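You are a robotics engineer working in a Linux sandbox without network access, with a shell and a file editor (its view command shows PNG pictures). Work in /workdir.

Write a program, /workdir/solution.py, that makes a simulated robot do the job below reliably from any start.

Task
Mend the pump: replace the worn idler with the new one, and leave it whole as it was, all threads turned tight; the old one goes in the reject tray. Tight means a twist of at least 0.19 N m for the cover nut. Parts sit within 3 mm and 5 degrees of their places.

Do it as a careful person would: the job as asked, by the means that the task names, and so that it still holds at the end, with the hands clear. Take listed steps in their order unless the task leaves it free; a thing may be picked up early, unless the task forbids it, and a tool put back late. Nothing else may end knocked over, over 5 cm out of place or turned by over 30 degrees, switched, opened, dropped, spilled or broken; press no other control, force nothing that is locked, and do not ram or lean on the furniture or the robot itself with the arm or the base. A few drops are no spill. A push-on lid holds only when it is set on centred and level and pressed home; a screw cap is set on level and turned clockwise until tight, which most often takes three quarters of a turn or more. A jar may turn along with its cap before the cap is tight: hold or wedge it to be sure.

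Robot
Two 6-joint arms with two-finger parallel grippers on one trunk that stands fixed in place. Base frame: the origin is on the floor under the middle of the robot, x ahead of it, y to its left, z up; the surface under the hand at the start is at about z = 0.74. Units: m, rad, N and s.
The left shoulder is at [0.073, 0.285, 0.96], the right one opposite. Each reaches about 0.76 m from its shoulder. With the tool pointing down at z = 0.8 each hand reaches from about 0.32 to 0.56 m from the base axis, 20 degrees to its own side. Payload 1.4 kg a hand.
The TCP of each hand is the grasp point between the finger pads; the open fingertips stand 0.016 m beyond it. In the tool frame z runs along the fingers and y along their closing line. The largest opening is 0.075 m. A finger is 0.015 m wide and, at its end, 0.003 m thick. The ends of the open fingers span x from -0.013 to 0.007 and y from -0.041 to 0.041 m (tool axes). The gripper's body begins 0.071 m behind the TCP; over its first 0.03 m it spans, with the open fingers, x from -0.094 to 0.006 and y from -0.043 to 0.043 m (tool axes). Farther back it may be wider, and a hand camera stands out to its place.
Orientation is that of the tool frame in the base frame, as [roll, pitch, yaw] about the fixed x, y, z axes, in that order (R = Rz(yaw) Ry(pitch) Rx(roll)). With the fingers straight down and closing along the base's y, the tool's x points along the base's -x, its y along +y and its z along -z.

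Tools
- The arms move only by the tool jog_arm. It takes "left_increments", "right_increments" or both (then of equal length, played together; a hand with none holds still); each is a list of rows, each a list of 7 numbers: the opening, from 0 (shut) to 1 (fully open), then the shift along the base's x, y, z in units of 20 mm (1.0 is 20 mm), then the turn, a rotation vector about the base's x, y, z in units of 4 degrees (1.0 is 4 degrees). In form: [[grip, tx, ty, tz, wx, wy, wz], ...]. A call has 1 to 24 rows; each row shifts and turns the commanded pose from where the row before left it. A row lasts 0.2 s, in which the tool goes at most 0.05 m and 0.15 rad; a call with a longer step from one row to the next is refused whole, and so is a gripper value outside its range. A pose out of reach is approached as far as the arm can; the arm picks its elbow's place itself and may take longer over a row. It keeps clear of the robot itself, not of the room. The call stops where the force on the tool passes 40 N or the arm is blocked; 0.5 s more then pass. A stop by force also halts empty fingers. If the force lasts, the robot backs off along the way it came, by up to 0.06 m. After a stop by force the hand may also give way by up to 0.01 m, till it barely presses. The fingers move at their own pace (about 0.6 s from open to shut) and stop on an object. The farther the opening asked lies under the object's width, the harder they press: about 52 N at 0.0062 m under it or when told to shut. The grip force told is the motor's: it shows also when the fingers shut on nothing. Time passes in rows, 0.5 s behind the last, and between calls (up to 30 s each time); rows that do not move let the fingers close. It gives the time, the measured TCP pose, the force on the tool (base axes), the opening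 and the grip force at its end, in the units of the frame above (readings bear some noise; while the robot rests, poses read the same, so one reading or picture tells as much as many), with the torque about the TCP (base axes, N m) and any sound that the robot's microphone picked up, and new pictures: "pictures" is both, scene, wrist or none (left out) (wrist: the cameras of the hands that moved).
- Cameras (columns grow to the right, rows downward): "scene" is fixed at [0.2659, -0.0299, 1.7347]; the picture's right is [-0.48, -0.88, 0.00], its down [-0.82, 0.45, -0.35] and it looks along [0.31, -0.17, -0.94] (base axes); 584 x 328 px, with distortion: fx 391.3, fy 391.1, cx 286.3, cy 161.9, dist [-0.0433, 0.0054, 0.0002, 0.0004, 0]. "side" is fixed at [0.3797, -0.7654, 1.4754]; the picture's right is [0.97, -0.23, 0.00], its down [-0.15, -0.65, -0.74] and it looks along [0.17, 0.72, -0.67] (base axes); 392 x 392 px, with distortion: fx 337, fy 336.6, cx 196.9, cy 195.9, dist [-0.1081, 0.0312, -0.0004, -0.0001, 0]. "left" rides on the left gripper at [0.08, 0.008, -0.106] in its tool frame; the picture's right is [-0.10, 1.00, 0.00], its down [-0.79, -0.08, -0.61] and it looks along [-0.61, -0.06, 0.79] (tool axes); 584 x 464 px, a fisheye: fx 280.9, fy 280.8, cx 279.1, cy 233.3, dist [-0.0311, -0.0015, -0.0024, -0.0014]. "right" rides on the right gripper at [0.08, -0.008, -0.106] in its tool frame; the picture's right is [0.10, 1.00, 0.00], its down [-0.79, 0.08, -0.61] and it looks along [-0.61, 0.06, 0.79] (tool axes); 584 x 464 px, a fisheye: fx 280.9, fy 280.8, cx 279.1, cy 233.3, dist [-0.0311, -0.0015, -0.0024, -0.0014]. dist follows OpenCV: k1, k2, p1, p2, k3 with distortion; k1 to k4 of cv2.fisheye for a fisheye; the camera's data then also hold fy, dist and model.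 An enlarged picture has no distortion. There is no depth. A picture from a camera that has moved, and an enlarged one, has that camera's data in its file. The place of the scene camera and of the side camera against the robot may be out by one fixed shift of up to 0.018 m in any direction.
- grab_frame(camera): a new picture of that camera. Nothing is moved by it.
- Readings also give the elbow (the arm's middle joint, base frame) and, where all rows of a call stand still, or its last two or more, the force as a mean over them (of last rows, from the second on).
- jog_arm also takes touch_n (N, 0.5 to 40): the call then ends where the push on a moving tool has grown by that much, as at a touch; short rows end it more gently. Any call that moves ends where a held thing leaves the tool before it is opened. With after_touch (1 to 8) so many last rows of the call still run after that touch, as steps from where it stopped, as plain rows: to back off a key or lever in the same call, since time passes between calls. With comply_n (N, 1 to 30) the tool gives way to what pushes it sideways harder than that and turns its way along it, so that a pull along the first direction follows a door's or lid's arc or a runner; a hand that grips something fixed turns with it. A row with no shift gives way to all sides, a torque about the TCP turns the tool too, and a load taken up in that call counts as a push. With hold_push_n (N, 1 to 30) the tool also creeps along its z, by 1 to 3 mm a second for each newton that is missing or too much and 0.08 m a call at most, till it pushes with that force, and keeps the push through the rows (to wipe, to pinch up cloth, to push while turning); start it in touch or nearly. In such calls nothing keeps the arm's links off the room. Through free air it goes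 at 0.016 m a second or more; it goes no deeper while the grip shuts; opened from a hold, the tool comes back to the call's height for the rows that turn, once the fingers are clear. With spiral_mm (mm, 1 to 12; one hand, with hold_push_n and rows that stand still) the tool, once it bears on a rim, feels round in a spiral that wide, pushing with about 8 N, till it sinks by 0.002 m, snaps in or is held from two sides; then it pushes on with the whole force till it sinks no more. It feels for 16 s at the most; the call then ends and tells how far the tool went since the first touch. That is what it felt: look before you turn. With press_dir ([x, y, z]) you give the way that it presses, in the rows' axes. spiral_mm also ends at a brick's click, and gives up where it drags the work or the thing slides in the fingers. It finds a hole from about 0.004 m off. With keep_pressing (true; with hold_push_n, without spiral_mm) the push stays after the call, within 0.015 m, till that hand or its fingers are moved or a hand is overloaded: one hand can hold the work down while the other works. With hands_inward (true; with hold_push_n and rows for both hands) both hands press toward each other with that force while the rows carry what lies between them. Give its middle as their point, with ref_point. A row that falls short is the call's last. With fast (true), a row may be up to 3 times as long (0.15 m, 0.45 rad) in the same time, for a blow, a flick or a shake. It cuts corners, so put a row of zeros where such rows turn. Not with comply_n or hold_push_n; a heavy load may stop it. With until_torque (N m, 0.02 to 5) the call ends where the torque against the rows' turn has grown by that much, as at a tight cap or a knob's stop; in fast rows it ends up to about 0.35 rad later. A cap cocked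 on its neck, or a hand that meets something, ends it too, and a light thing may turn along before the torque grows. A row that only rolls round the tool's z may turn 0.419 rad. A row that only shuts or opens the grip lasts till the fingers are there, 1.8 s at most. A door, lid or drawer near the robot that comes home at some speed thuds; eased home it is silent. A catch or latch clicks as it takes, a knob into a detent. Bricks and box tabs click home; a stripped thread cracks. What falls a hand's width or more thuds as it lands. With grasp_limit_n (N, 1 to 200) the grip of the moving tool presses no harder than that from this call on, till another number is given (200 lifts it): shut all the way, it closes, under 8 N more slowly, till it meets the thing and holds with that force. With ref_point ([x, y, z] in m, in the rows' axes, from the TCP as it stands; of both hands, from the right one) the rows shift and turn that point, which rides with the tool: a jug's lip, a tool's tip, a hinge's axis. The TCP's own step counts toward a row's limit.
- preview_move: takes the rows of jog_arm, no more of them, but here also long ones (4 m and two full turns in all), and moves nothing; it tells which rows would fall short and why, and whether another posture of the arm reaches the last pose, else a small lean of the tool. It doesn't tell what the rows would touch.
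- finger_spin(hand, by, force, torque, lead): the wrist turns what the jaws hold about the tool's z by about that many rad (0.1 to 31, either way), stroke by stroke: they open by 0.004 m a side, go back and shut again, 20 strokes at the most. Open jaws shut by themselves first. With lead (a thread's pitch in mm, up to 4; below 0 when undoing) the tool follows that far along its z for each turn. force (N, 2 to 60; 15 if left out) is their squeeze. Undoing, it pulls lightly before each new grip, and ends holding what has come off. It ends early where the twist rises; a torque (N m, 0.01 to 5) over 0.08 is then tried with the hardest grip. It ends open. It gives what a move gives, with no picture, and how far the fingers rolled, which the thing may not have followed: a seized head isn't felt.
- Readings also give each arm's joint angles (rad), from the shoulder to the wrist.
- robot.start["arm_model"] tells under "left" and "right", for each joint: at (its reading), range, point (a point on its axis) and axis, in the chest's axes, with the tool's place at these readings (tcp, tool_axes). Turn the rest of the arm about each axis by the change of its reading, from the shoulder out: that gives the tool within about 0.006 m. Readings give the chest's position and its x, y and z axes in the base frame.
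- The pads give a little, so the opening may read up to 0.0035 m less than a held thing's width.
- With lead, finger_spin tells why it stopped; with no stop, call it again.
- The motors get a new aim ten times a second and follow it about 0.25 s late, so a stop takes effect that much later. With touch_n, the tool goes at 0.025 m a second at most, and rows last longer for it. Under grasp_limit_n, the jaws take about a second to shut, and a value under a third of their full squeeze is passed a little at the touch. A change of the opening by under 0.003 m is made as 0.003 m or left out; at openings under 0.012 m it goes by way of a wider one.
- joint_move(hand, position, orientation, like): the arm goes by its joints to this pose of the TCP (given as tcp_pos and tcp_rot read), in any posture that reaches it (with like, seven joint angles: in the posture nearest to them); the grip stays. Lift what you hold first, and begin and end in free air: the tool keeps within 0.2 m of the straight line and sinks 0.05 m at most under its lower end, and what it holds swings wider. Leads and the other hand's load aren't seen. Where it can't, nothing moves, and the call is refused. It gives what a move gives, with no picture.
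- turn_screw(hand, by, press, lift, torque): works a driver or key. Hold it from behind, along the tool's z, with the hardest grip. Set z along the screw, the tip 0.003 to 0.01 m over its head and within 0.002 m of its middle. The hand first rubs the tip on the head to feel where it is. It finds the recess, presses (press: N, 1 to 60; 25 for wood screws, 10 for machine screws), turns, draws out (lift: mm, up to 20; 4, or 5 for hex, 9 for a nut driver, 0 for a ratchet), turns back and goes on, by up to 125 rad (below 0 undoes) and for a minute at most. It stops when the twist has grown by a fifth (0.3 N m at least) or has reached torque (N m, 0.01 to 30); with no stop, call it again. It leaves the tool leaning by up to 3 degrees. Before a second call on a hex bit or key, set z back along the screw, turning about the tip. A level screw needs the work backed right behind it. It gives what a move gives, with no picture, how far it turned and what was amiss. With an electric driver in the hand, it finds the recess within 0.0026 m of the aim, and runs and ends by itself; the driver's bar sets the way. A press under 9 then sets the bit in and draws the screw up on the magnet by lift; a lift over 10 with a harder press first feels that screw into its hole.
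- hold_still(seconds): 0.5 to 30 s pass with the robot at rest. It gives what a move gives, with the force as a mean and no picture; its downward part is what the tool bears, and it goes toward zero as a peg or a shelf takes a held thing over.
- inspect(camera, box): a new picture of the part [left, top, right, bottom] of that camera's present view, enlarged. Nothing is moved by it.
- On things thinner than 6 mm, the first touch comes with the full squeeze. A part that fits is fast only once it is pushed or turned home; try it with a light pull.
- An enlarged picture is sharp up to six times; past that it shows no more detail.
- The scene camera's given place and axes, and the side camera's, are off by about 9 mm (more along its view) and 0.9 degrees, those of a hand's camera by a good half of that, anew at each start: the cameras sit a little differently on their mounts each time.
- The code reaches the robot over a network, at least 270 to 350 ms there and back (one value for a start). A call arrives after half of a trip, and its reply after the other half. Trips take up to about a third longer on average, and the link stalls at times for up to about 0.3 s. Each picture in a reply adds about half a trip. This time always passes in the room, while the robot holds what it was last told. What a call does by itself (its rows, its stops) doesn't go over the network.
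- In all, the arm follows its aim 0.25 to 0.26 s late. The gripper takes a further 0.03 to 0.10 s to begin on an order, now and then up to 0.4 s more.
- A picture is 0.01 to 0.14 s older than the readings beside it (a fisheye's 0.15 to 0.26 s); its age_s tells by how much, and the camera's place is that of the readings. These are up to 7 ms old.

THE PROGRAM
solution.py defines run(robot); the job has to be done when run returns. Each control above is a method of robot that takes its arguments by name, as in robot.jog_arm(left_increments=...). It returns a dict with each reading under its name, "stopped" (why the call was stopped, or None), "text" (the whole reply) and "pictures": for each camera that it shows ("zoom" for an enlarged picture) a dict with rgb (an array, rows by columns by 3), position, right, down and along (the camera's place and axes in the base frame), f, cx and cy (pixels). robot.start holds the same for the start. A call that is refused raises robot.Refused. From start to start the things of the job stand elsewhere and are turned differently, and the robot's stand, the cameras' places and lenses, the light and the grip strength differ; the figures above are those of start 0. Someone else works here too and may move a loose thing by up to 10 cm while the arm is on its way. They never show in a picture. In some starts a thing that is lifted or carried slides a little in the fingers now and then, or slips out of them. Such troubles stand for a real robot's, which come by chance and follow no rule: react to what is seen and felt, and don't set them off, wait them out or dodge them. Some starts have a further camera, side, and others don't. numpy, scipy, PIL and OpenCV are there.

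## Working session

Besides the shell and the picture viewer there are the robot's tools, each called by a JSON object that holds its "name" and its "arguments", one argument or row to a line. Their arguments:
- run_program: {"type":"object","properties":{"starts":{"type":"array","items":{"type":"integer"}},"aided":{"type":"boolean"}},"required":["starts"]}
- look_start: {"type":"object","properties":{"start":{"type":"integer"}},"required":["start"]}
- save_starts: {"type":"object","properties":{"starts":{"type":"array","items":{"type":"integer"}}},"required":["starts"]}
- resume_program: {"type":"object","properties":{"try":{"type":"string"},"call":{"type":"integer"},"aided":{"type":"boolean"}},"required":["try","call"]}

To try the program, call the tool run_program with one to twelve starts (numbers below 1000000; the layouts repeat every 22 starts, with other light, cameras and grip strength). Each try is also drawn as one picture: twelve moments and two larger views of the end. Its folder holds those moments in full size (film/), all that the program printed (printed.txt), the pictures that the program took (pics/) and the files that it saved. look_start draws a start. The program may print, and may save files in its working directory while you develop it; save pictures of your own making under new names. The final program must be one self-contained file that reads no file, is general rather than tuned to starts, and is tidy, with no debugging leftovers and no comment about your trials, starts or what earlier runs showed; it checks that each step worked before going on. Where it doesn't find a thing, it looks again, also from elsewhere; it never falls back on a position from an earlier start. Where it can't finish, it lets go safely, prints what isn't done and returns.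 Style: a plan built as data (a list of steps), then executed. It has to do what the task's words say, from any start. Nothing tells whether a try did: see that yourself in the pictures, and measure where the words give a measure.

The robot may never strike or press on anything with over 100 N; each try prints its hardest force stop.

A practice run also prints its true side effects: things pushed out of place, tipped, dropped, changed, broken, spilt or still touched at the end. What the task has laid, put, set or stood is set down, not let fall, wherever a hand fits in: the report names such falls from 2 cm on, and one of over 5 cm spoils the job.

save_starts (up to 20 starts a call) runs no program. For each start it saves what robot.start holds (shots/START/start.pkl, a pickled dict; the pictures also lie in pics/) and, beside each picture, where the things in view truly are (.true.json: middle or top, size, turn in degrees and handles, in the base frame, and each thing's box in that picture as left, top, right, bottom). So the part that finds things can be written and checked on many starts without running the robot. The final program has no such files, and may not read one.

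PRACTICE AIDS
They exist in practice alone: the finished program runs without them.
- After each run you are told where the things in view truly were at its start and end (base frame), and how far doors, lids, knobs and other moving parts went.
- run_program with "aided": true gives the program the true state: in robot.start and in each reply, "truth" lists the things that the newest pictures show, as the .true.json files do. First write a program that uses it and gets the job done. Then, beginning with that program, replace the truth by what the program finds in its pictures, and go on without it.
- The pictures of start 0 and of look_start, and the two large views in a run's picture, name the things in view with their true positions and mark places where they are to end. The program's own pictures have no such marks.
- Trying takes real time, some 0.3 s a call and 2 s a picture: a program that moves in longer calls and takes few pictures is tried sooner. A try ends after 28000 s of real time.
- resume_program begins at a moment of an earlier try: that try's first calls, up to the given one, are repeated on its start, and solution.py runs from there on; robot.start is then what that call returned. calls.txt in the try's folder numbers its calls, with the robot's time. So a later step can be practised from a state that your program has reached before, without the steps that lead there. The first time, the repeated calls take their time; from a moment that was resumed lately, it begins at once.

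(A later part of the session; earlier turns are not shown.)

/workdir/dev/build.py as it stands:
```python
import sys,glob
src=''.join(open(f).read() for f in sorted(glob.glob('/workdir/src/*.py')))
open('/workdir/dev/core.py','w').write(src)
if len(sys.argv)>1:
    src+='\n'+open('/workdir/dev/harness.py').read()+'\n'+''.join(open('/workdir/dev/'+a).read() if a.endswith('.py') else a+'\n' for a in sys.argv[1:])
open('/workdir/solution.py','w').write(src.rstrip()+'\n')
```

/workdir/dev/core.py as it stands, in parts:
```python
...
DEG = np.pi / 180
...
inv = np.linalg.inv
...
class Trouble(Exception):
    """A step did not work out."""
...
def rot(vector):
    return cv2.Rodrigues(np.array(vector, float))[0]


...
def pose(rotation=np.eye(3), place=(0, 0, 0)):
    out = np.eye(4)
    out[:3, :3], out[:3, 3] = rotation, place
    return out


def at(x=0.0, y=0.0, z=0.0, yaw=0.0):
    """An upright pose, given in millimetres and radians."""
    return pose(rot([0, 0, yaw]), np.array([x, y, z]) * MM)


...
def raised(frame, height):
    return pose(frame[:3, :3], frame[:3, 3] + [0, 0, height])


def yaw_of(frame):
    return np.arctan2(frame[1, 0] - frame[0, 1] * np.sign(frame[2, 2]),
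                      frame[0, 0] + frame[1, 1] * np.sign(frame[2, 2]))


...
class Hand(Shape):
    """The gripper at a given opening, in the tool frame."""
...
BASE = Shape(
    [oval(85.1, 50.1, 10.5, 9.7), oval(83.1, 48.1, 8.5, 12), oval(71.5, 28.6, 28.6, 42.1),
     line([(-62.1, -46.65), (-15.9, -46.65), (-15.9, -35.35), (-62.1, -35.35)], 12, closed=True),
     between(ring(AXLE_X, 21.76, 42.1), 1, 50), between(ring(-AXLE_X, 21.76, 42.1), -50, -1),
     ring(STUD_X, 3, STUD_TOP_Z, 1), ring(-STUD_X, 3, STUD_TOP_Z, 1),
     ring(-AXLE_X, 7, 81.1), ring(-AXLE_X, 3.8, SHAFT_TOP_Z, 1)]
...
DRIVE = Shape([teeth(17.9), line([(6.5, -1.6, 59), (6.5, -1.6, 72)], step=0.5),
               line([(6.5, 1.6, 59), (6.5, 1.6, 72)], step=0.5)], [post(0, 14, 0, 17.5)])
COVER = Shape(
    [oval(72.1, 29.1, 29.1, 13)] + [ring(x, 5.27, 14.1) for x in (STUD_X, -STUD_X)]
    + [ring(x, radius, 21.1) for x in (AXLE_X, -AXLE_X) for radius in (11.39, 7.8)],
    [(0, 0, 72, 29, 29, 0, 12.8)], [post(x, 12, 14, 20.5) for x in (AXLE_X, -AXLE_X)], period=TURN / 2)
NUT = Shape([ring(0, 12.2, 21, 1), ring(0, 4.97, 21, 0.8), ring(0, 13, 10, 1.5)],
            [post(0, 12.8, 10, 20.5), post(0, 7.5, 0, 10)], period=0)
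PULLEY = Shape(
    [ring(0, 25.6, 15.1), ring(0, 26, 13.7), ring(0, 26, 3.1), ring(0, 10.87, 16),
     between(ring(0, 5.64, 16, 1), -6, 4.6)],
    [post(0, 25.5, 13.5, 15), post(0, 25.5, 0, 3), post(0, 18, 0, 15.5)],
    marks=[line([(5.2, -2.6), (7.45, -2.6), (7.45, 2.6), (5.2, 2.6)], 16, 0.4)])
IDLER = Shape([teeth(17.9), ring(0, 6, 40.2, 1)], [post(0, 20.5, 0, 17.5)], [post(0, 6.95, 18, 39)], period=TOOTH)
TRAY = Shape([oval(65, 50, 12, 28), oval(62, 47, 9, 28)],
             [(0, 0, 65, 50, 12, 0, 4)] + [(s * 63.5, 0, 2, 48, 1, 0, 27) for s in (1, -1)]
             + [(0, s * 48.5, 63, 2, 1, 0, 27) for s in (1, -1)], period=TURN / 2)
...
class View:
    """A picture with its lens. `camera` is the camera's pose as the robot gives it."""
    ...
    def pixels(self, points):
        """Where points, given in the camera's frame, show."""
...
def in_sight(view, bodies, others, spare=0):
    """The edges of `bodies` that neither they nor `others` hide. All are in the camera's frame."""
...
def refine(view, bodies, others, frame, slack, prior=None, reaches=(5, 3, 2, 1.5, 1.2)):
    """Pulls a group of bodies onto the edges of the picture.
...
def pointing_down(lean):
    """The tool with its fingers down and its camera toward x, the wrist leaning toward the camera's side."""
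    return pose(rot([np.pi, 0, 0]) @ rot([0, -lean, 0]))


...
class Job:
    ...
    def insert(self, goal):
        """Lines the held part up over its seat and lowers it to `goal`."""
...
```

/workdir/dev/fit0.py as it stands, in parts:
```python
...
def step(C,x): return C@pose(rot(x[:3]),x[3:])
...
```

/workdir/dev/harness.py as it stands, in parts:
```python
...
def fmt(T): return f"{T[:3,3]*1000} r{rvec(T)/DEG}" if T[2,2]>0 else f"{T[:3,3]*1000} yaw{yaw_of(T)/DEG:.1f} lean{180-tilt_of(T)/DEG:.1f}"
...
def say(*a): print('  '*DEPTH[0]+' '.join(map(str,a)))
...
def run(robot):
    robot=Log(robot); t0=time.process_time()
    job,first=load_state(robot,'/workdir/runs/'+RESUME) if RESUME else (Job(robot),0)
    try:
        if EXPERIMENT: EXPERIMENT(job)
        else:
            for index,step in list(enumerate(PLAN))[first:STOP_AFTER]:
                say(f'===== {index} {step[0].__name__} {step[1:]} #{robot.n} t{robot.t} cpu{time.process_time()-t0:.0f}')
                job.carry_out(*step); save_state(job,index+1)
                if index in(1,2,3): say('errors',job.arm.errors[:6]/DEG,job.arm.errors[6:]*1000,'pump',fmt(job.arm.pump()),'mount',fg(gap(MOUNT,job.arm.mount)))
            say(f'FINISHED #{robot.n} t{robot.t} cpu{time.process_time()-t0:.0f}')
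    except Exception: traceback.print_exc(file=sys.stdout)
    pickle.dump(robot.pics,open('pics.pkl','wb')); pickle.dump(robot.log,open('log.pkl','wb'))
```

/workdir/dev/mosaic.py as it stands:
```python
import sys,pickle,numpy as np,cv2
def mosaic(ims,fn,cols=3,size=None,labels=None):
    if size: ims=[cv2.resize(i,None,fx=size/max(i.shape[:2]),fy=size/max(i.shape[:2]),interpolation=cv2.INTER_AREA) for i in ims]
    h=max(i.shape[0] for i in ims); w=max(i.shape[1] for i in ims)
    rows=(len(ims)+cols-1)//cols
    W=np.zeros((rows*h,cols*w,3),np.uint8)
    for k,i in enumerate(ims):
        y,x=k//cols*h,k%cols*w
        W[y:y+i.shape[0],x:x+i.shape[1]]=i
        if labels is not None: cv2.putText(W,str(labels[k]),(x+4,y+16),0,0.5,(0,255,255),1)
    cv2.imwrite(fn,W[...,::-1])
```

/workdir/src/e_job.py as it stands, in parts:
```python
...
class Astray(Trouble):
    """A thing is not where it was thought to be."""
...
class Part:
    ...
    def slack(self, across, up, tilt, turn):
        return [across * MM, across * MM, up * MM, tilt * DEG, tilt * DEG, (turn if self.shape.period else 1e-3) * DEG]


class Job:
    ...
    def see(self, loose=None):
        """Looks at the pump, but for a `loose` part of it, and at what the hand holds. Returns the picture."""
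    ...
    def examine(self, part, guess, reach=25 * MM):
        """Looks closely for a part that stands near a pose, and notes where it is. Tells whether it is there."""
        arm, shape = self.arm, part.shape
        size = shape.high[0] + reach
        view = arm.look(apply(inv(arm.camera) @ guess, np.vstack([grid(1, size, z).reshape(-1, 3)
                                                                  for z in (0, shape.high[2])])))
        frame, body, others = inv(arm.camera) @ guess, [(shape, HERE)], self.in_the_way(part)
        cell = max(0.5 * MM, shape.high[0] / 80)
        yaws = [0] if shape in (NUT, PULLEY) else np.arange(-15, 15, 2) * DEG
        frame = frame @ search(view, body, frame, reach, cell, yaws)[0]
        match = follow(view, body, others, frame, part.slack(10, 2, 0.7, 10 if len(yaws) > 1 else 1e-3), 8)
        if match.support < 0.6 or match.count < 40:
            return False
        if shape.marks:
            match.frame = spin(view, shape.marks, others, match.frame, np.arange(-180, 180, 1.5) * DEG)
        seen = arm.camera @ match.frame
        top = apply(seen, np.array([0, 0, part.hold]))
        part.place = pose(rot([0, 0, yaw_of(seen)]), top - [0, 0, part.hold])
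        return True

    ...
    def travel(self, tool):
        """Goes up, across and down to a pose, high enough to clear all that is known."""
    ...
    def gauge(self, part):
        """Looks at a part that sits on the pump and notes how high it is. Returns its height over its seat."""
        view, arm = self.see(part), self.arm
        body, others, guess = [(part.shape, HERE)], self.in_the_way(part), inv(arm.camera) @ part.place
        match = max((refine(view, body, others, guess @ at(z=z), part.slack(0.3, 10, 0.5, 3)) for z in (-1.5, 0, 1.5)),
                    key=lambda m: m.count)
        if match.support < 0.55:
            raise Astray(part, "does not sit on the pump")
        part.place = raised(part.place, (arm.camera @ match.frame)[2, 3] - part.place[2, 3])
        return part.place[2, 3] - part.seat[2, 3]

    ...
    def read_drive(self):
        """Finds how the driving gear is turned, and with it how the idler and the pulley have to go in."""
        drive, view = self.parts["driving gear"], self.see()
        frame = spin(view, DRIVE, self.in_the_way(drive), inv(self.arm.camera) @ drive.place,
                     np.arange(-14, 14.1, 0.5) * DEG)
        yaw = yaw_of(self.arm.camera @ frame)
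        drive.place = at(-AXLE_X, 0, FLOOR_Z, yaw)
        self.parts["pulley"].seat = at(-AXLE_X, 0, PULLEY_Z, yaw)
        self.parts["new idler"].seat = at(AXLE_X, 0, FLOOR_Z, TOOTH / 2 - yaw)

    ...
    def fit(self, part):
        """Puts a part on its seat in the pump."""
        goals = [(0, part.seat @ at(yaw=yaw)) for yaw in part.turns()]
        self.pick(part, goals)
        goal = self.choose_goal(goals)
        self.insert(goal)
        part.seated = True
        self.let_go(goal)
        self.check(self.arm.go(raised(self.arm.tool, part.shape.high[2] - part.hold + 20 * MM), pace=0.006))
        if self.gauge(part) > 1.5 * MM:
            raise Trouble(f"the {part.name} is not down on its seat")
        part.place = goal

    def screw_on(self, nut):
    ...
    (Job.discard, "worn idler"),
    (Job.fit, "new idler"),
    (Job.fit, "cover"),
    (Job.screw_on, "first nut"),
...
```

```bash
cd /workdir && cat > dev/show.py <<'E'
"""show.py RUN cols size [-raw] ids..  (no ids: list)"""
import sys,pickle
sys.path.insert(0,'/workdir/dev')
from mosaic import *
from core import *
SH={'housing':BASE,'driving gear':DRIVE,'tray':TRAY,'pulley':PULLEY,'first nut':NUT,'second nut':NUT,'cover':COVER,'worn idler':IDLER,'new idler':IDLER}
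def load(run):
    P=pickle.load(open(f'/workdir/runs/{run}/pics.pkl','rb'))
    for p in P.values(): p[0]['rgb']=cv2.imdecode(p[0]['rgb'],1)
    return P
def overlay(p,s):
    v=View(p);im=v.rgb.copy()
    if s is None: return im
    C=inv(s['tool']@s['mount'])
    B=[(SH[n],C@pl) for n,(pl,_) in s['parts'].items() if pl is not None]
    H=[(Hand(s['width']),inv(s['mount']))]+([(SH[s['held']],inv(s['mount'])@s['in_hand'])] if s['held'] else [])
    for bs,os,col in((B,H,(0,255,255)),(H,B,(255,0,255))):
        if bs:
            pts,_=in_sight(v,bs,os)
            for x,y in v.pixels(pts): im[int(round(y)),int(round(x))]=col
    return im
if __name__=='__main__':
    P=load(sys.argv[1]);a=sys.argv[4:];raw='-raw' in a;ids=[int(x) for x in a if x!='-raw']
    if not ids: print(list(P))
    else: mosaic([P[i][0]['rgb'] if raw else overlay(*P[i]) for i in ids],'/workdir/dev/m1.png',int(sys.argv[2]),int(sys.argv[3]),ids)
E
head -20 runs/010_start0/printed.txt | cut -c1-200; head -16 runs/010_start8/printed.txt | cut -c1-200; python3 dev/show.py 010_start0 0 0;  python3 dev/show.py 010_start0 3 584 4 5 7 8 9 10 13 17 34
```

```text
===== 0 make_room () #0 t0 cpu0
===== 1 find_pump () #1 t3.5 cpu0
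errors [-0.    0.06  0.06  1.12 -0.52  0.11] [-9.96  0.9  -0.96 -0.16] pump [ 466.52 -195.74  739.04] r[  0.     0.   -86.61] mount [  2.21   0.03 -11.9 ] r[-0.36  0.03  0.23]
===== 2 survey () #5 t5.5 cpu7
> overlook(0.2618) #5 t5.5
  see #7 0.80/998 jump [-0.69 -0.35  0.07] r[ 0.05  0.04 -0.03] tool [ -2.85 -17.44 202.07] yaw-77.8 lean12.5
= overlook(0.2618) -> .
examine #9 tray True 0.79/269 guess [-266.68   23.39    0.  ] -> [-270.93   25.63   -2.1 ] r[0.   0.   3.08]
examine #10 new idler True 0.61/108 guess [-30.  141.6   0. ] -> [-30.92 140.41   2.64] r[ 0.    0.   10.53]
> overlook(-0.2618) #10 t15.9
  see #12 0.83/1018 jump [-1.87 12.7  -0.74] r[0.17 0.22 0.15] tool [205.11 -18.09 198.73] yaw-107.4 lean12.4
= overlook(-0.2618) -> .
> overlook(0.7854) #13 t23.9
  see #16 0.77/967 jump [ 1.64  0.45 -0.74] r[-0.03 -0.37  0.02] tool [-182.49 -120.16  196.78] yaw-45.5 lean11.9
= overlook(0.7854) -> .
errors [ 0.   -0.63  0.15  1.8  -0.02  3.26] [-12.77  -0.99   3.41 -58.16] pump [ 463.7  -197.64  743.41] r[  0.     0.   -89.93] mount [  2.21   0.03 -11.9 ] r[-0.36  0.03  0.23]
===== 3 park ('pulley',) #17 t33.2 cpu12
= choose_grip(pulley, .) -> [ 1.04 -3.89 17.93] yaw-75.0 lean10.0
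> take(pulley, [ 1.04 -3.89 17.93] yaw-75.0 lean10.0) #17 t33.2
  see #19 0.83/974 jump [ 0.58 -0.54 -0.37] r[-0.05  0.   -0.15] tool [-11.91  -6.23 136.05] yaw-74.3 lean9.5
===== 0 make_room () #0 t0 cpu0
===== 1 find_pump () #1 t3.5 cpu0
errors [-0.01  0.1   0.09  1.59 -1.76  0.37] [-16.     7.83  -0.16  -0.47] pump [ 463.21 -192.21  739.84] r[ -0.   -0.  -90.3] mount [ 4.09  4.9  -9.5 ] r[-0.17 -0.03  0.07]
===== 2 survey () #5 t6.1 cpu7
> overlook(0.2618) #5 t6.1
  see #7 0.81/991 jump [-0.13 -0.07 -0.2 ] r[-0.07 -0.02  0.08] tool [  2.38 -16.18 198.13] yaw-74.3 lean12.1
= overlook(0.2618) -> .
examine #9 tray True 0.70/237 guess [-135.68  -49.12    0.  ] -> [-139.67  -48.33   -1.54] r[  0.     0.   116.43]
examine #10 new idler False 0.28/51 guess [-62.4 -44.4   0. ] -> 
examine #11 new idler False 0.14/23 guess [-117.6   10.8    0. ] -> 
examine #12 new idler False 0.21/36 guess [-85.2 -50.4   0. ] -> 
> overlook(-0.2618) #12 t16.5
  see #14 0.80/966 jump [-3.71 -3.27  1.36] r[0.33 0.28 0.17] tool [206.61 -20.28 198.62] yaw-103.8 lean12.3
= overlook(-0.2618) -> .
examine #16 new idler True 0.89/150 guess [ 192. -102.    0.] -> [ 191.   -101.25   -0.04] r[ 0.    0.   16.95]
> overlook(0.7854) #16 t25.9
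[3, 4, 5, 7, 8, 9, 10, 12, 13, 16, 17, 19, 21, 23, 25, 34]
```

View /workdir/dev/m1.png

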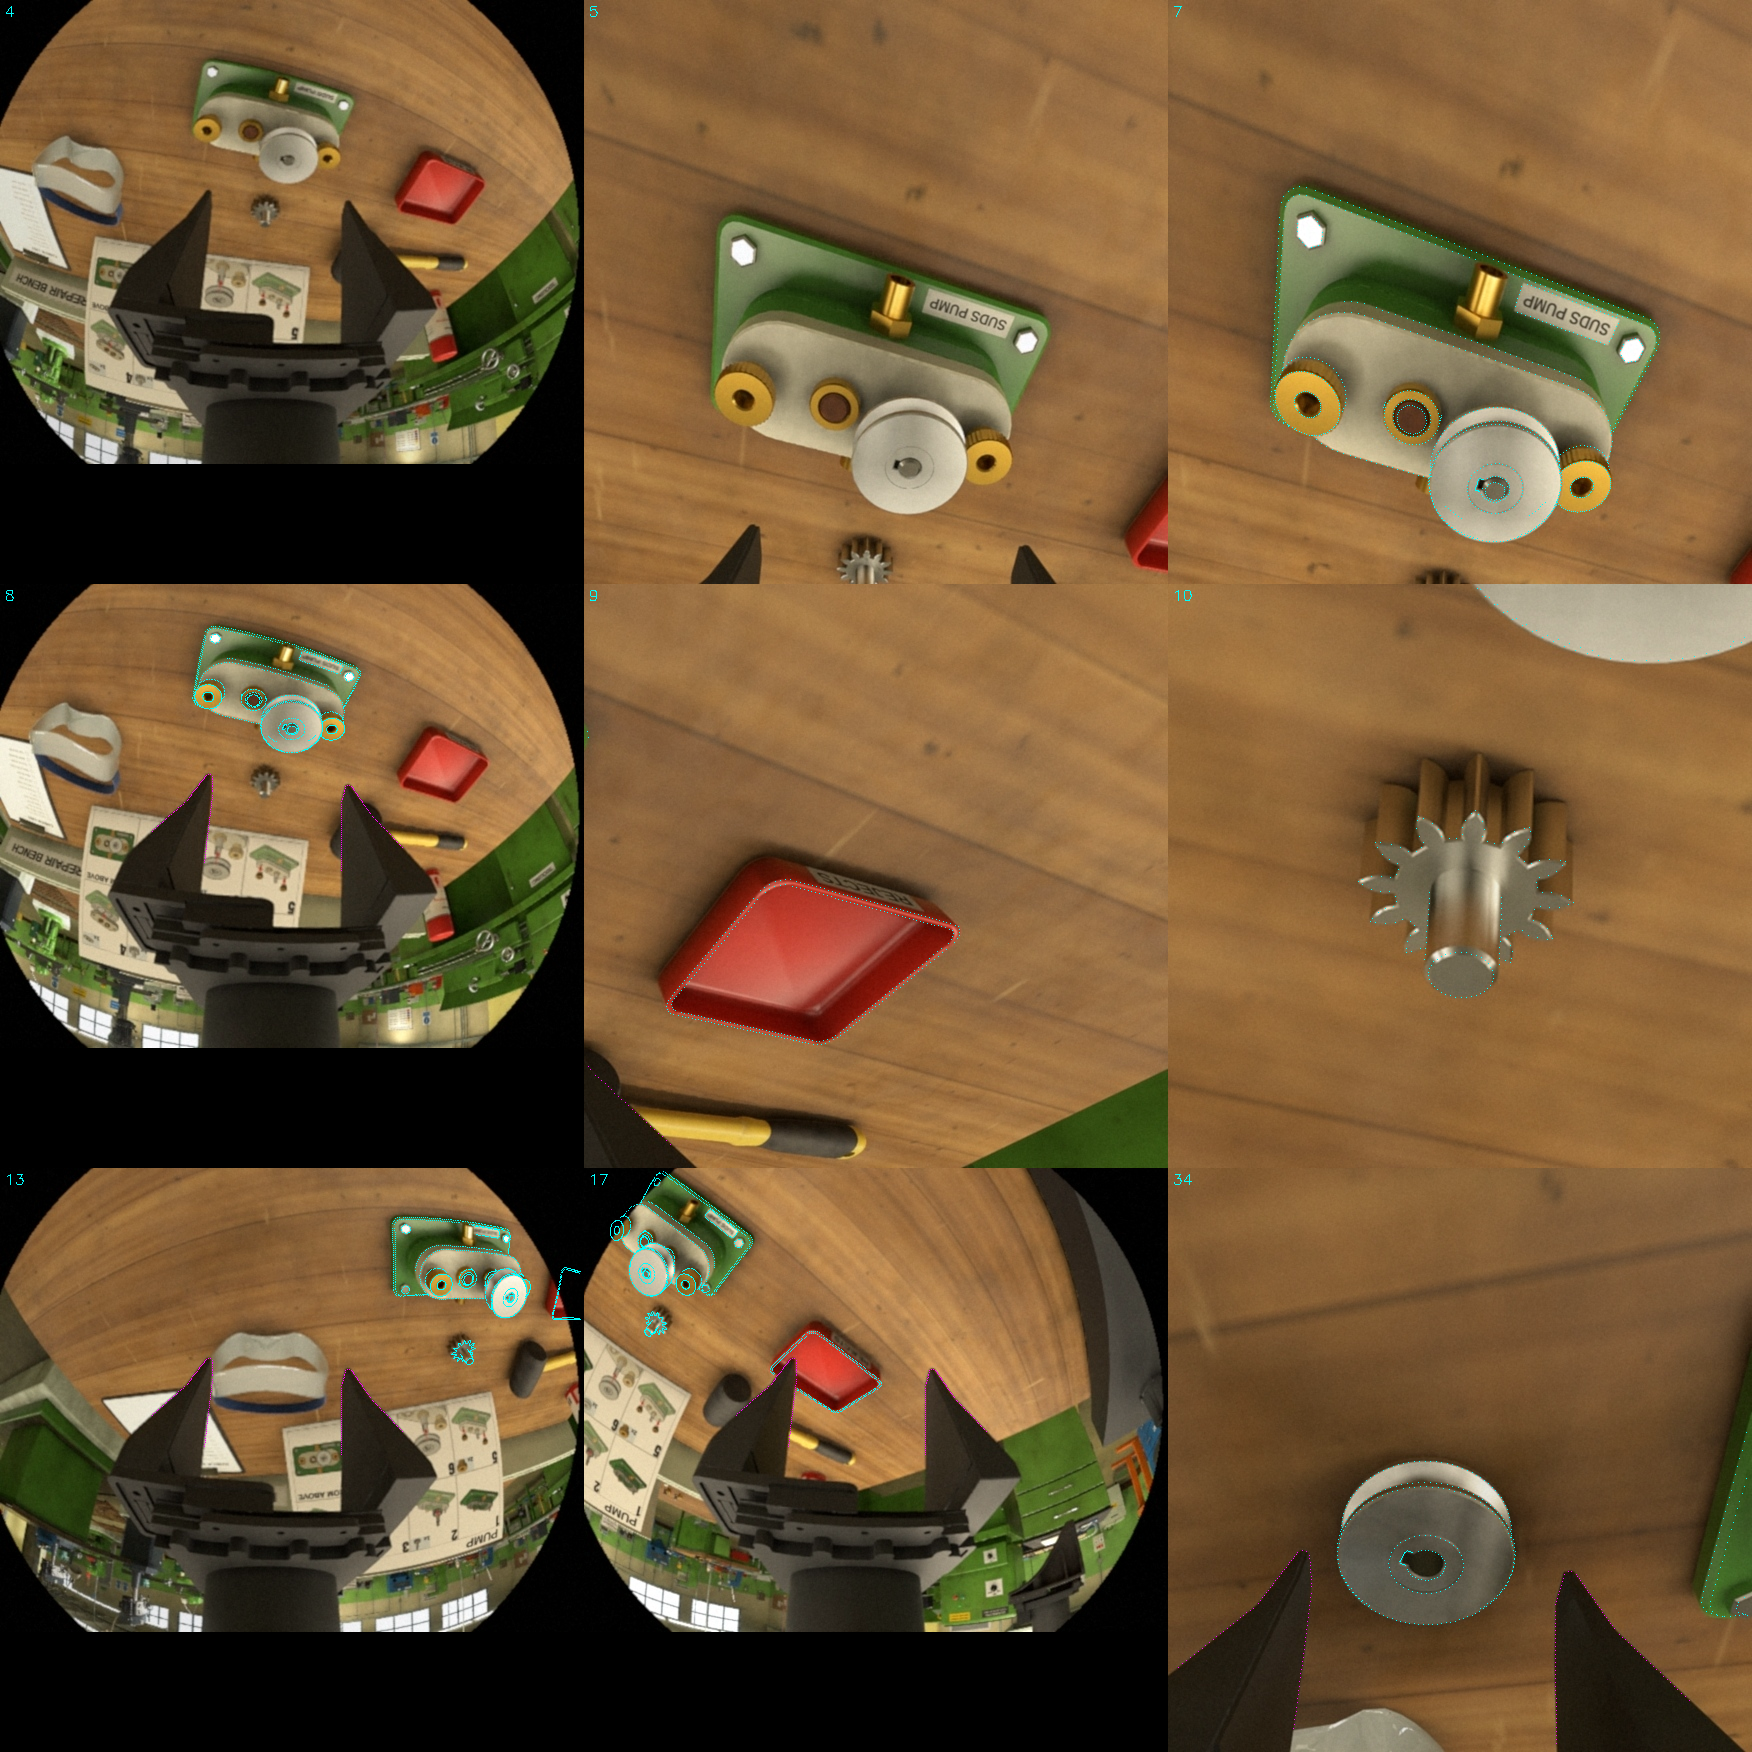

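```bash
cd /workdir && python3 - <<'E'
s=open('src/e_job.py').read()
s=s.replace('''        match = max((refine(view, body, others, guess @ at(z=z), part.slack(0.3, 10, 0.5, 3)) for z in (-1.5, 0, 1.5)),
                    key=lambda m: m.count)
        if match.support < 0.55:
            raise Astray(part, "does not sit on the pump")
        part.place = raised(part.place, (arm.camera @ match.frame)[2, 3] - part.place[2, 3])
''','''        slack = part.slack(0.1 if part.shape is NUT else 1, 10, 0.5, 3)
        match = max((refine(view, body, others, guess @ at(z=z), slack, guess) for z in (-1.5, 0, 1.5)),
                    key=lambda m: m.count)
        if match.support < 0.5:
            raise Astray(part, "does not sit on the pump")
        seen = arm.camera @ match.frame
        part.place = pose(rot([0, 0, yaw_of(seen)]), seen[:3, 3])
''')
s=s.replace('''            raise Trouble(f"the {part.name} is not down on its seat")
        part.place = goal
''','''            raise Trouble(f"the {part.name} is not down on its seat")
''')
s=s.replace("if match.support < 0.6 or match.count < 40:","if match.support < 0.5 or match.count < 40:")
s=s.replace('''        drive, view = self.parts["driving gear"], self.see()
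''','''        drive = self.parts["driving gear"]
        self.travel(at(10, 0, 110, -45 * DEG) @ pointing_down(10 * DEG))
        view = self.see()
''')
s=s.replace('''    (Job.fit, "new idler"),
''','''    (Job.read_drive,),
    (Job.fit, "new idler"),
    (Job.read_drive,),
''')
open('src/e_job.py','w').write(s)
h=open('dev/harness.py').read()
h=h.replace("if index in(1,2,3):","if step[0].__name__=='read_drive': say('drive',fmt(job.parts['driving gear'].place))\n                if index in(1,2,3):")
open('dev/harness.py','w').write(h)
E
python3 dev/build.py STOP_AFTER=14
```

```text
(no output)
```

{"name": "run_program", "arguments": {
  "starts": [0,8,2,6],
  "aided": true
}}

```text
start 0: the program ran to its end; ended at 631 s after 300 calls; force stops 0; side effects: pump worn is still touched; picture: runs/011_start0/film.png
truly, at the start (base frame, m): idler middle [0.614, -0.168, 0.76], turned -140.0 degrees; pump cover middle [0.47, -0.2, 0.792], turned -90.0 degrees; pump pulley middle [0.47, -0.182, 0.83], turned -90.0 degrees; cover nut middle [0.47, -0.142, 0.806], turned -90.0 degrees; cover nut middle [0.47, -0.258, 0.806], turned -90.0 degrees; worn idler middle [0.471, -0.219, 0.784], turned 75.0 degrees; pump scrap top [0.495, 0.07, 0.744], turned -87.0 degrees; reject tray middle [0.495, 0.07, 0.754], turned -87.0 degrees; safety goggles middle [0.625, -0.46, 0.777], turned -102.0 degrees
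truly, at the end (base frame, m): driving gear middle [0.47, -0.182, 0.801], turned -90.0 degrees; idler middle [0.614, -0.168, 0.76], turned -140.0 degrees; pump cover middle [0.429, -0.516, 0.75], turned 91.0 degrees; pump pulley middle [0.476, -0.372, 0.748], turned -120.0 degrees; cover nut middle [0.338, 0.002, 0.75], turned -100.0 degrees; cover nut middle [0.369, -0.072, 0.75], turned 19.0 degrees; worn idler middle [0.469, -0.219, 0.803], turned 75.0 degrees; pump scrap top [0.495, 0.07, 0.744], turned -87.0 degrees; safety goggles middle [0.625, -0.46, 0.777], turned -102.0 degrees; reject tray middle [0.495, 0.07, 0.754], turned -87.0 degrees; rubber mallet middle [0.655, 0.13, 0.769], turned -86.0 degrees; leaflet middle [0.851, -0.255, 0.873], turned -86.0 degrees
.4, 0.5, -3.8] M[0.02, -0.06, -0.04] w0.0573 g52.2 
= choose_goal(.) -> [320. -40.   0.] r[  0.   0. 180.]
> set_down([320. -40.   0.] r[  0.   0. 180.]) #284 t596.3
  #287 {'touch_n': 6} t607.5 F[-2.4, 1.1, -2.2] M[-0.04, -0.03, 0.0] w0.0573 g52.0 stopped in row 10 (right hand): the force on the tool changed by as much as was asked; the commanded pose now lies on the row's line, as far along as the tool got
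  #288 {'touch_n': 6} t608.9 F[-0.2, 0.5, 4.3] M[-0.21, -0.23, 0.01] w0.0573 g51.5 stopped in row 3 (right hand): the force on the tool changed by as much as was asked; the commanded pose now lies on the row's line, as far along as the tool got
  examine #291 cover True 0.82/299 guess [320. -40.   0.] -> [318.9  -40.21   2.5 ] r[  -0.     -0.   -179.27]
===== 9 discard ('worn idler',) #291 t612.2 cpu49
= choose_grip(worn idler, .) -> [-4.02 -0.   38.43] yaw180.0 lean10.0
> take(worn idler, [-4.02 -0.   38.43] yaw180.0 lean10.0) #291 t612.2
  see #293 0.88/768 jump [-2.53  0.26 -1.32] r[ 0.11  0.02 -0.01] tool [ 9.74 -1.99 98.72] yaw-164.7 lean9.7
  > steer(worn idler, ., 0.0030) #293 t618.3
    see #295 0.87/750 jump [-1.02  0.11  1.21] r[0.19 0.08 0.02] tool [14.05 -1.   94.3 ] yaw-166.0 lean9.6
  > steer(worn idler, ., 0.0012) #295 t621.6
    see #297 0.89/712 jump [ 0.25 -0.3  -0.23] r[ 0.07 -0.01 -0.07] tool [14.18 -2.02 66.43] yaw-165.0 lean10.1
  #299 {'grasp_limit_n': 45} t628.8 F[-0.8, -0.1, 2.7] M[0.01, -0.06, -0.03] w0.0131 g45.0 
> lift() #299 t628.8
  #300 {'touch_n': 25} t631.0 F[0.5, -0.1, -2.9] M[-0.02, -0.05, -0.01] w0.0131 g45.1 
= choose_goal(.) -> [-271.02   25.6     6.45] r[ 13.67  -6.86 134.39]
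Traceback (most recent call last):
  File "solution.py", line 1393, in run
    job.carry_out(*step); save_state(job,index+1)
    ~~~~~~~~~~~~~^^^^^^^
  File "solution.py", line 1293, in carry_out
    return action(self, *(self.parts[name] for name in names))
  File "solution.py", line 1263, in discard
    self.travel(raised(self.choose_goal(self.tray_spots()), 50 * MM) @ inv(self.in_hand))
    ~~~~~~~~~~~^^^^^^^^^^^^^^^^^^^^^^^^^^^^^^^^^^^^^^^^^^^^^^^^^^^^^^^^^^^^^^^^^^^^^^^^^^
  File "solution.py", line 1010, in travel
    path = arm.arc(up, over)
  File "solution.py", line 673, in arc
    first, last = self.joints_for(start), self.joints_for(end)
                                          ~~~~~~~~~~~~~~~^^^^^
  File "solution.py", line 643, in joints_for
    raise Trouble("a pose is out of reach")
<run_path>.Trouble: a pose is out of reach

start 8: the program ran to its end; ended at 657 s after 310 calls; force stops 0; side effects: pump cover is still touched; picture: runs/011_start8/film.png
truly, at the start (base frame, m): driving gear middle [0.47, -0.182, 0.801], turned -90.0 degrees; idler middle [0.369, -0.392, 0.76], turned 47.0 degrees; pump cover middle [0.47, -0.2, 0.792], turned -90.0 degrees; pump pulley middle [0.47, -0.182, 0.83], turned -90.0 degrees; cover nut middle [0.47, -0.142, 0.806], turned -90.0 degrees; cover nut middle [0.47, -0.258, 0.806], turned -90.0 degrees; worn idler middle [0.471, -0.219, 0.784], turned 75.0 degrees; pump scrap top [0.421, -0.062, 0.744], turned -153.0 degrees; reject tray middle [0.421, -0.062, 0.754], turned -153.0 degrees; safety goggles middle [0.625, -0.46, 0.777], turned -102.0 degrees
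truly, at the end (base frame, m): driving gear middle [0.47, -0.182, 0.801], turned -90.0 degrees; idler middle [0.369, -0.392, 0.76], turned 47.0 degrees; pump cover middle [0.28, 0.092, 0.757], turned -180.0 degrees; pump pulley middle [0.472, -0.372, 0.748], turned -120.0 degrees; cover nut middle [0.274, 0.002, 0.75], turned -96.0 degrees; cover nut middle [0.443, -0.472, 0.75], turned -40.0 degrees; worn idler middle [0.471, -0.219, 0.784], turned 75.0 degrees; pump scrap top [0.421, -0.062, 0.744], turned -153.0 degrees; reject tray middle [0.421, -0.062, 0.754], turned -153.0 degrees; rubber mallet middle [0.655, 0.13, 0.769], turned -86.0 degrees
right hand): the force on the tool changed by as much as was asked; the commanded pose now lies on the row's line, as far along as the tool got
  examine #288 second nut True 0.70/102 guess [-205. -190.    0.] -> [-202.34 -195.44    2.26] r[ 0.  0. 15.]
===== 8 park ('cover',) #288 t601.9 cpu53
= choose_grip(cover, .) -> [ 4.02  0.   19.43] yaw-0.0 lean10.0
> take(cover, [ 4.02  0.   19.43] yaw-0.0 lean10.0) #288 t601.9
  see #291 0.93/767 jump [-1.4  -0.91  1.64] r[0.25 0.15 0.23] tool [  6.95  -2.54 105.55] yaw-0.6 lean9.2
  > steer(cover, ., 0.0030) #291 t609.8
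    see #293 0.90/743 jump [ 0.22  0.95 -0.1 ] r[0.22 0.14 0.01] tool [ 0.39  1.59 89.58] yaw0.1 lean11.2
    see #295 0.90/743 jump [-0.55  0.4  -0.15] r[0.07 0.09 0.09] tool [ 2.15  0.1  87.91] yaw0.5 lean10.4
  > steer(cover, ., 0.0012) #295 t616.8
    see #297 0.88/695 jump [1.39 0.59 0.01] r[ 0.12 -0.01 -0.18] tool [ 5.33  1.37 66.1 ] yaw-0.2 lean10.0
    see #299 0.88/689 jump [-0.69 -0.24 -0.04] r[ 0.15 -0.07  0.1 ] tool [ 3.87  0.07 64.74] yaw0.1 lean9.7
  #301 {'grasp_limit_n': 60} t627.8 F[3.2, 1.1, 5.6] M[-0.06, 0.27, -0.01] w0.0575 g54.6 
> lift() #301 t627.8
  #302 {'touch_n': 25} t632.0 F[0.3, 0.1, -4.7] M[0.01, -0.03, -0.01] w0.0575 g54.0 
= choose_goal(.) -> [-295. -190.    0.] r[ -0.  -0. -90.]
> set_down([-295. -190.    0.] r[ -0.  -0. -90.]) #302 t632.0
  #305 {'touch_n': 6} t643.0 F[-0.4, -0.5, -1.9] M[0.0, 0.07, -0.01] w0.0575 g54.0 
  #306 {'touch_n': 6} t645.8 F[-0.3, -0.2, -1.4] M[0.01, 0.02, 0.0] w0.0575 g54.1 
  #307 {'touch_n': 6} t648.7 F[-1.3, -1.4, -0.7] M[-0.01, 0.07, 0.02] w0.0575 g54.2 
  #308 {'touch_n': 6} t651.5 F[-0.4, -0.7, -2.0] M[-0.02, 0.04, 0.05] w0.0575 g54.0 
  #309 {'touch_n': 6} t654.4 F[-0.4, -0.6, -0.8] M[-0.02, 0.03, -0.03] w0.0575 g53.7 
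  #310 {'touch_n': 6} t657.2 F[-0.2, 0.1, -1.7] M[-0.01, 0.01, 0.01] w0.0575 g54.2 
Traceback (most recent call last):
  File "solution.py", line 1393, in run
    job.carry_out(*step); save_state(job,index+1)
    ~~~~~~~~~~~~~^^^^^^^
  File "solution.py", line 1293, in carry_out
    return action(self, *(self.parts[name] for name in names))
  File "solution.py", line 1243, in park
    self.set_down(self.choose_goal(goals))
    ~~~~~~~~~~~~~^^^^^^^^^^^^^^^^^^^^^^^^^
  File "solution.py", line 1357, in g
    try: r=f(job,*a,**k)
           ~^^^^^^^^^^^^
  File "solution.py", line 1108, in set_down
    raise Trouble(f"the {part.name} finds nothing to stand on")
<run_path>.Trouble: the cover finds nothing to stand on

start 2: the program ran to its end; ended at 733 s after 336 calls; force stops 0; side effects: pump idler is still touched; picture: runs/011_start2/film.png
truly, at the start (base frame, m): driving gear middle [0.47, -0.082, 0.801], turned -90.0 degrees; idler middle [0.385, -0.055, 0.76], turned -116.0 degrees; pump cover middle [0.47, -0.1, 0.792], turned -90.0 degrees; pump pulley middle [0.47, -0.082, 0.83], turned -90.0 degrees; cover nut middle [0.47, -0.042, 0.806], turned -90.0 degrees; cover nut middle [0.47, -0.158, 0.806], turned -90.0 degrees; worn idler middle [0.471, -0.119, 0.784], turned 75.0 degrees; pump scrap top [0.495, 0.17, 0.744], turned -87.0 degrees; reject tray middle [0.495, 0.17, 0.754], turned -87.0 degrees; safety goggles middle [0.625, -0.36, 0.777], turned -102.0 degrees
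truly, at the end (base frame, m): driving gear middle [0.47, -0.082, 0.801], turned -90.0 degrees; idler middle [0.491, 0.138, 0.817], turned -103.0 degrees; pump cover middle [0.461, -0.432, 0.75], turned 91.0 degrees; pump pulley middle [0.475, -0.271, 0.748], turned -119.0 degrees; cover nut middle [0.251, 0.04, 0.75], turned -97.0 degrees; cover nut middle [0.324, 0.01, 0.75], turned 29.0 degrees; worn idler middle [0.497, 0.15, 0.764], turned -167.0 degrees; pump scrap top [0.495, 0.17, 0.744], turned -87.0 degrees; reject tray middle [0.495, 0.17, 0.754], turned -87.0 degrees; rubber mallet middle [0.655, 0.23, 0.769], turned -86.0 degrees; penetrating oil can middle [0.795, 0.41, 0.821], turned -90.0 degrees; lid middle [0.795, 0.41, 0.893], turned -90.0 degrees; leaflet middle [0.848, -0.145, 0.873], turned -94.0 degrees
l [ -87.38 -128.79  197.14] yaw-43.9 lean12.3
  = overlook(0.8182) -> .
  examine #321 worn idler True 0.94/165 guess [-44.4 -85.2   0. ] -> [-45.56 -85.41  -0.91] r[0.   0.   4.07]
= choose_grip(worn idler, .) -> [ 2.01 -3.49 38.43] yaw-60.0 lean10.0
> take(worn idler, [ 2.01 -3.49 38.43] yaw-60.0 lean10.0) #321 t672.6
  examine #323 worn idler True 0.78/123 guess [-45.56 -85.41  -0.91] -> [-44.76 -83.86  -1.72] r[0.   0.   3.67]
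  > steer(worn idler, ., 0.0030) #323 t709.0
    examine #325 worn idler True 0.81/128 guess [-44.76 -83.86  -1.72] -> [-44.82 -84.75  -1.02] r[0.  0.  3.9]
  > steer(worn idler, ., 0.0012) #325 t712.0
    examine #327 worn idler True 0.90/54 guess [-44.82 -84.75  -1.02] -> [-45.65 -83.07  -2.51] r[0.   0.   3.59]
    examine #329 worn idler True 0.87/53 guess [-45.65 -83.07  -2.51] -> [-45.88 -82.89  -2.68] r[0.   0.   3.67]
    examine #331 worn idler True 0.84/52 guess [-45.88 -82.89  -2.68] -> [-45.76 -83.21  -2.68] r[0.   0.   3.59]
  #333 {'grasp_limit_n': 45} t724.8 F[-2.7, -2.5, 0.3] M[-0.01, -0.02, -0.03] w0.0131 g44.7 
> lift() #333 t724.8
  #334 {'touch_n': 25} t726.4 F[0.0, 0.8, -2.8] M[0.08, -0.02, -0.04] w0.0131 g44.5 
= choose_goal(.) -> [-255.01   30.94   17.51] r[18.29 15.65 14.78]
examine #336 tray True 0.73/200 guess [-276.98   29.85    4.97] -> [-275.57   29.43    6.63] r[0. 0. 3.]
= choose_goal(.) -> [-253.6    30.59   19.17] r[18.3  15.63 14.78]
> set_down([-253.6    30.59   19.17] r[18.3  15.63 14.78]) #336 t732.9
Traceback (most recent call last):
  File "solution.py", line 1393, in run
    job.carry_out(*step); save_state(job,index+1)
    ~~~~~~~~~~~~~^^^^^^^
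  File "solution.py", line 1293, in carry_out
    return action(self, *(self.parts[name] for name in names))
  File "solution.py", line 1265, in discard
    self.set_down(self.choose_goal(self.tray_spots()))
    ~~~~~~~~~~~~~^^^^^^^^^^^^^^^^^^^^^^^^^^^^^^^^^^^^^
  File "solution.py", line 1357, in g
    try: r=f(job,*a,**k)
           ~^^^^^^^^^^^^
  File "solution.py", line 1100, in set_down
    self.travel(raised(goal, 12 * MM) @ inv(self.in_hand))
    ~~~~~~~~~~~^^^^^^^^^^^^^^^^^^^^^^^^^^^^^^^^^^^^^^^^^^^
  File "solution.py", line 1010, in travel
    path = arm.arc(up, over)
  File "solution.py", line 673, in arc
    first, last = self.joints_for(start), self.joints_for(end)
                  ~~~~~~~~~~~~~~~^^^^^^^
  File "solution.py", line 643, in joints_for
    raise Trouble("a pose is out of reach")
<run_path>.Trouble: a pose is out of reach

start 6: the program ran to its end; ended at 655 s after 316 calls; force stops 0; side effects: pump cover is still touched; picture: runs/011_start6/film.png
truly, at the start (base frame, m): idler middle [0.579, -0.344, 0.76], turned 12.0 degrees; pump cover middle [0.47, -0.25, 0.792], turned -90.0 degrees; pump pulley middle [0.47, -0.232, 0.83], turned -90.0 degrees; cover nut middle [0.47, -0.192, 0.806], turned -90.0 degrees; cover nut middle [0.47, -0.308, 0.806], turned -90.0 degrees; worn idler middle [0.471, -0.269, 0.784], turned 75.0 degrees; pump scrap top [0.495, 0.02, 0.744], turned -87.0 degrees; reject tray middle [0.495, 0.02, 0.754], turned -87.0 degrees; safety goggles middle [0.625, -0.51, 0.777], turned -102.0 degrees; rubber mallet middle [0.655, 0.08, 0.769], turned -86.0 degrees
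truly, at the end (base frame, m): driving gear middle [0.47, -0.232, 0.801], turned -90.0 degrees; idler middle [0.579, -0.344, 0.76], turned 12.0 degrees; pump cover middle [0.264, 0.059, 0.758], turned -180.0 degrees; pump pulley middle [0.443, -0.422, 0.748], turned -120.0 degrees; cover nut middle [0.354, -0.033, 0.75], turned -76.0 degrees; cover nut middle [0.385, -0.104, 0.75], turned 22.0 degrees; worn idler middle [0.471, -0.269, 0.784], turned 75.0 degrees; pump scrap top [0.495, 0.02, 0.744], turned -87.0 degrees; reject tray middle [0.495, 0.02, 0.754], turned -87.0 degrees; rubber mallet middle [0.655, 0.08, 0.769], turned -86.0 degrees
0.0248 g31.3 
  #294 {'touch_n': 6} t603.0 F[-1.1, 0.1, 3.1] M[0.07, -0.05, 0.03] w0.0248 g30.7 stopped in row 2 (right hand): the force on the tool changed by as much as was asked; the commanded pose now lies on the row's line, as far along as the tool got
  examine #297 second nut True 0.72/105 guess [-220. -115.    0.] -> [-218.38 -115.47    1.38] r[0. 0. 0.]
===== 8 park ('cover',) #297 t606.0 cpu52
= choose_grip(cover, .) -> [ 4.02  0.   19.43] yaw-0.0 lean10.0
> take(cover, [ 4.02  0.   19.43] yaw-0.0 lean10.0) #297 t606.0
  see #299 0.88/726 jump [2.7  0.3  0.91] r[ 0.27 -0.1  -0.19] tool [  8.12   1.26 101.1 ] yaw-0.7 lean9.3
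  > steer(cover, ., 0.0030) #299 t611.0
    see #301 0.90/736 jump [-1.59 -0.08  0.03] r[0.01 0.22 0.28] tool [-0.06 -2.51 91.55] yaw0.2 lean11.1
    see #303 0.86/716 jump [-0.52 -0.03  0.2 ] r[0.12 0.03 0.18] tool [ 2.66  0.67 90.26] yaw0.6 lean10.2
  > steer(cover, ., 0.0012) #303 t617.7
    see #305 0.84/666 jump [ 0.08 -0.52  0.12] r[0.01 0.06 0.19] tool [ 3.57 -0.54 64.88] yaw0.2 lean10.0
  #307 {'grasp_limit_n': 60} t625.0 F[4.0, 1.9, 5.5] M[-0.12, 0.28, -0.04] w0.0575 g54.0 
> lift() #307 t625.0
  #308 {'touch_n': 25} t629.2 F[-0.6, -0.2, -3.8] M[-0.02, -0.01, 0.0] w0.0575 g54.1 
= choose_goal(.) -> [-310. -205.    0.] r[ -0.  -0. -90.]
> set_down([-310. -205.    0.] r[ -0.  -0. -90.]) #308 t629.2
  #311 {'touch_n': 6} t640.5 F[0.7, 0.0, -1.1] M[-0.04, 0.05, 0.02] w0.0575 g54.2 
  #312 {'touch_n': 6} t643.3 F[0.3, 0.2, -2.2] M[-0.01, 0.05, -0.01] w0.0575 g54.1 
  #313 {'touch_n': 6} t646.1 F[-0.1, -1.1, -2.1] M[-0.01, 0.06, 0.02] w0.0575 g53.5 
  #314 {'touch_n': 6} t648.9 F[-0.8, -0.5, -1.7] M[0.0, 0.04, -0.01] w0.0575 g53.7 
  #315 {'touch_n': 6} t651.7 F[-1.2, -0.6, -1.6] M[0.0, 0.01, 0.01] w0.0575 g54.1 
  #316 {'touch_n': 6} t654.5 F[-0.2, -0.5, -1.8] M[-0.02, 0.06, 0.06] w0.0575 g54.1 
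Traceback (most recent call last):
  File "solution.py", line 1393, in run
    job.carry_out(*step); save_state(job,index+1)
    ~~~~~~~~~~~~~^^^^^^^
  File "solution.py", line 1293, in carry_out
    return action(self, *(self.parts[name] for name in names))
  File "solution.py", line 1243, in park
    self.set_down(self.choose_goal(goals))
    ~~~~~~~~~~~~~^^^^^^^^^^^^^^^^^^^^^^^^^
  File "solution.py", line 1357, in g
    try: r=f(job,*a,**k)
           ~^^^^^^^^^^^^
  File "solution.py", line 1108, in set_down
    raise Trouble(f"the {part.name} finds nothing to stand on")
<run_path>.Trouble: the cover finds nothing to stand on
```

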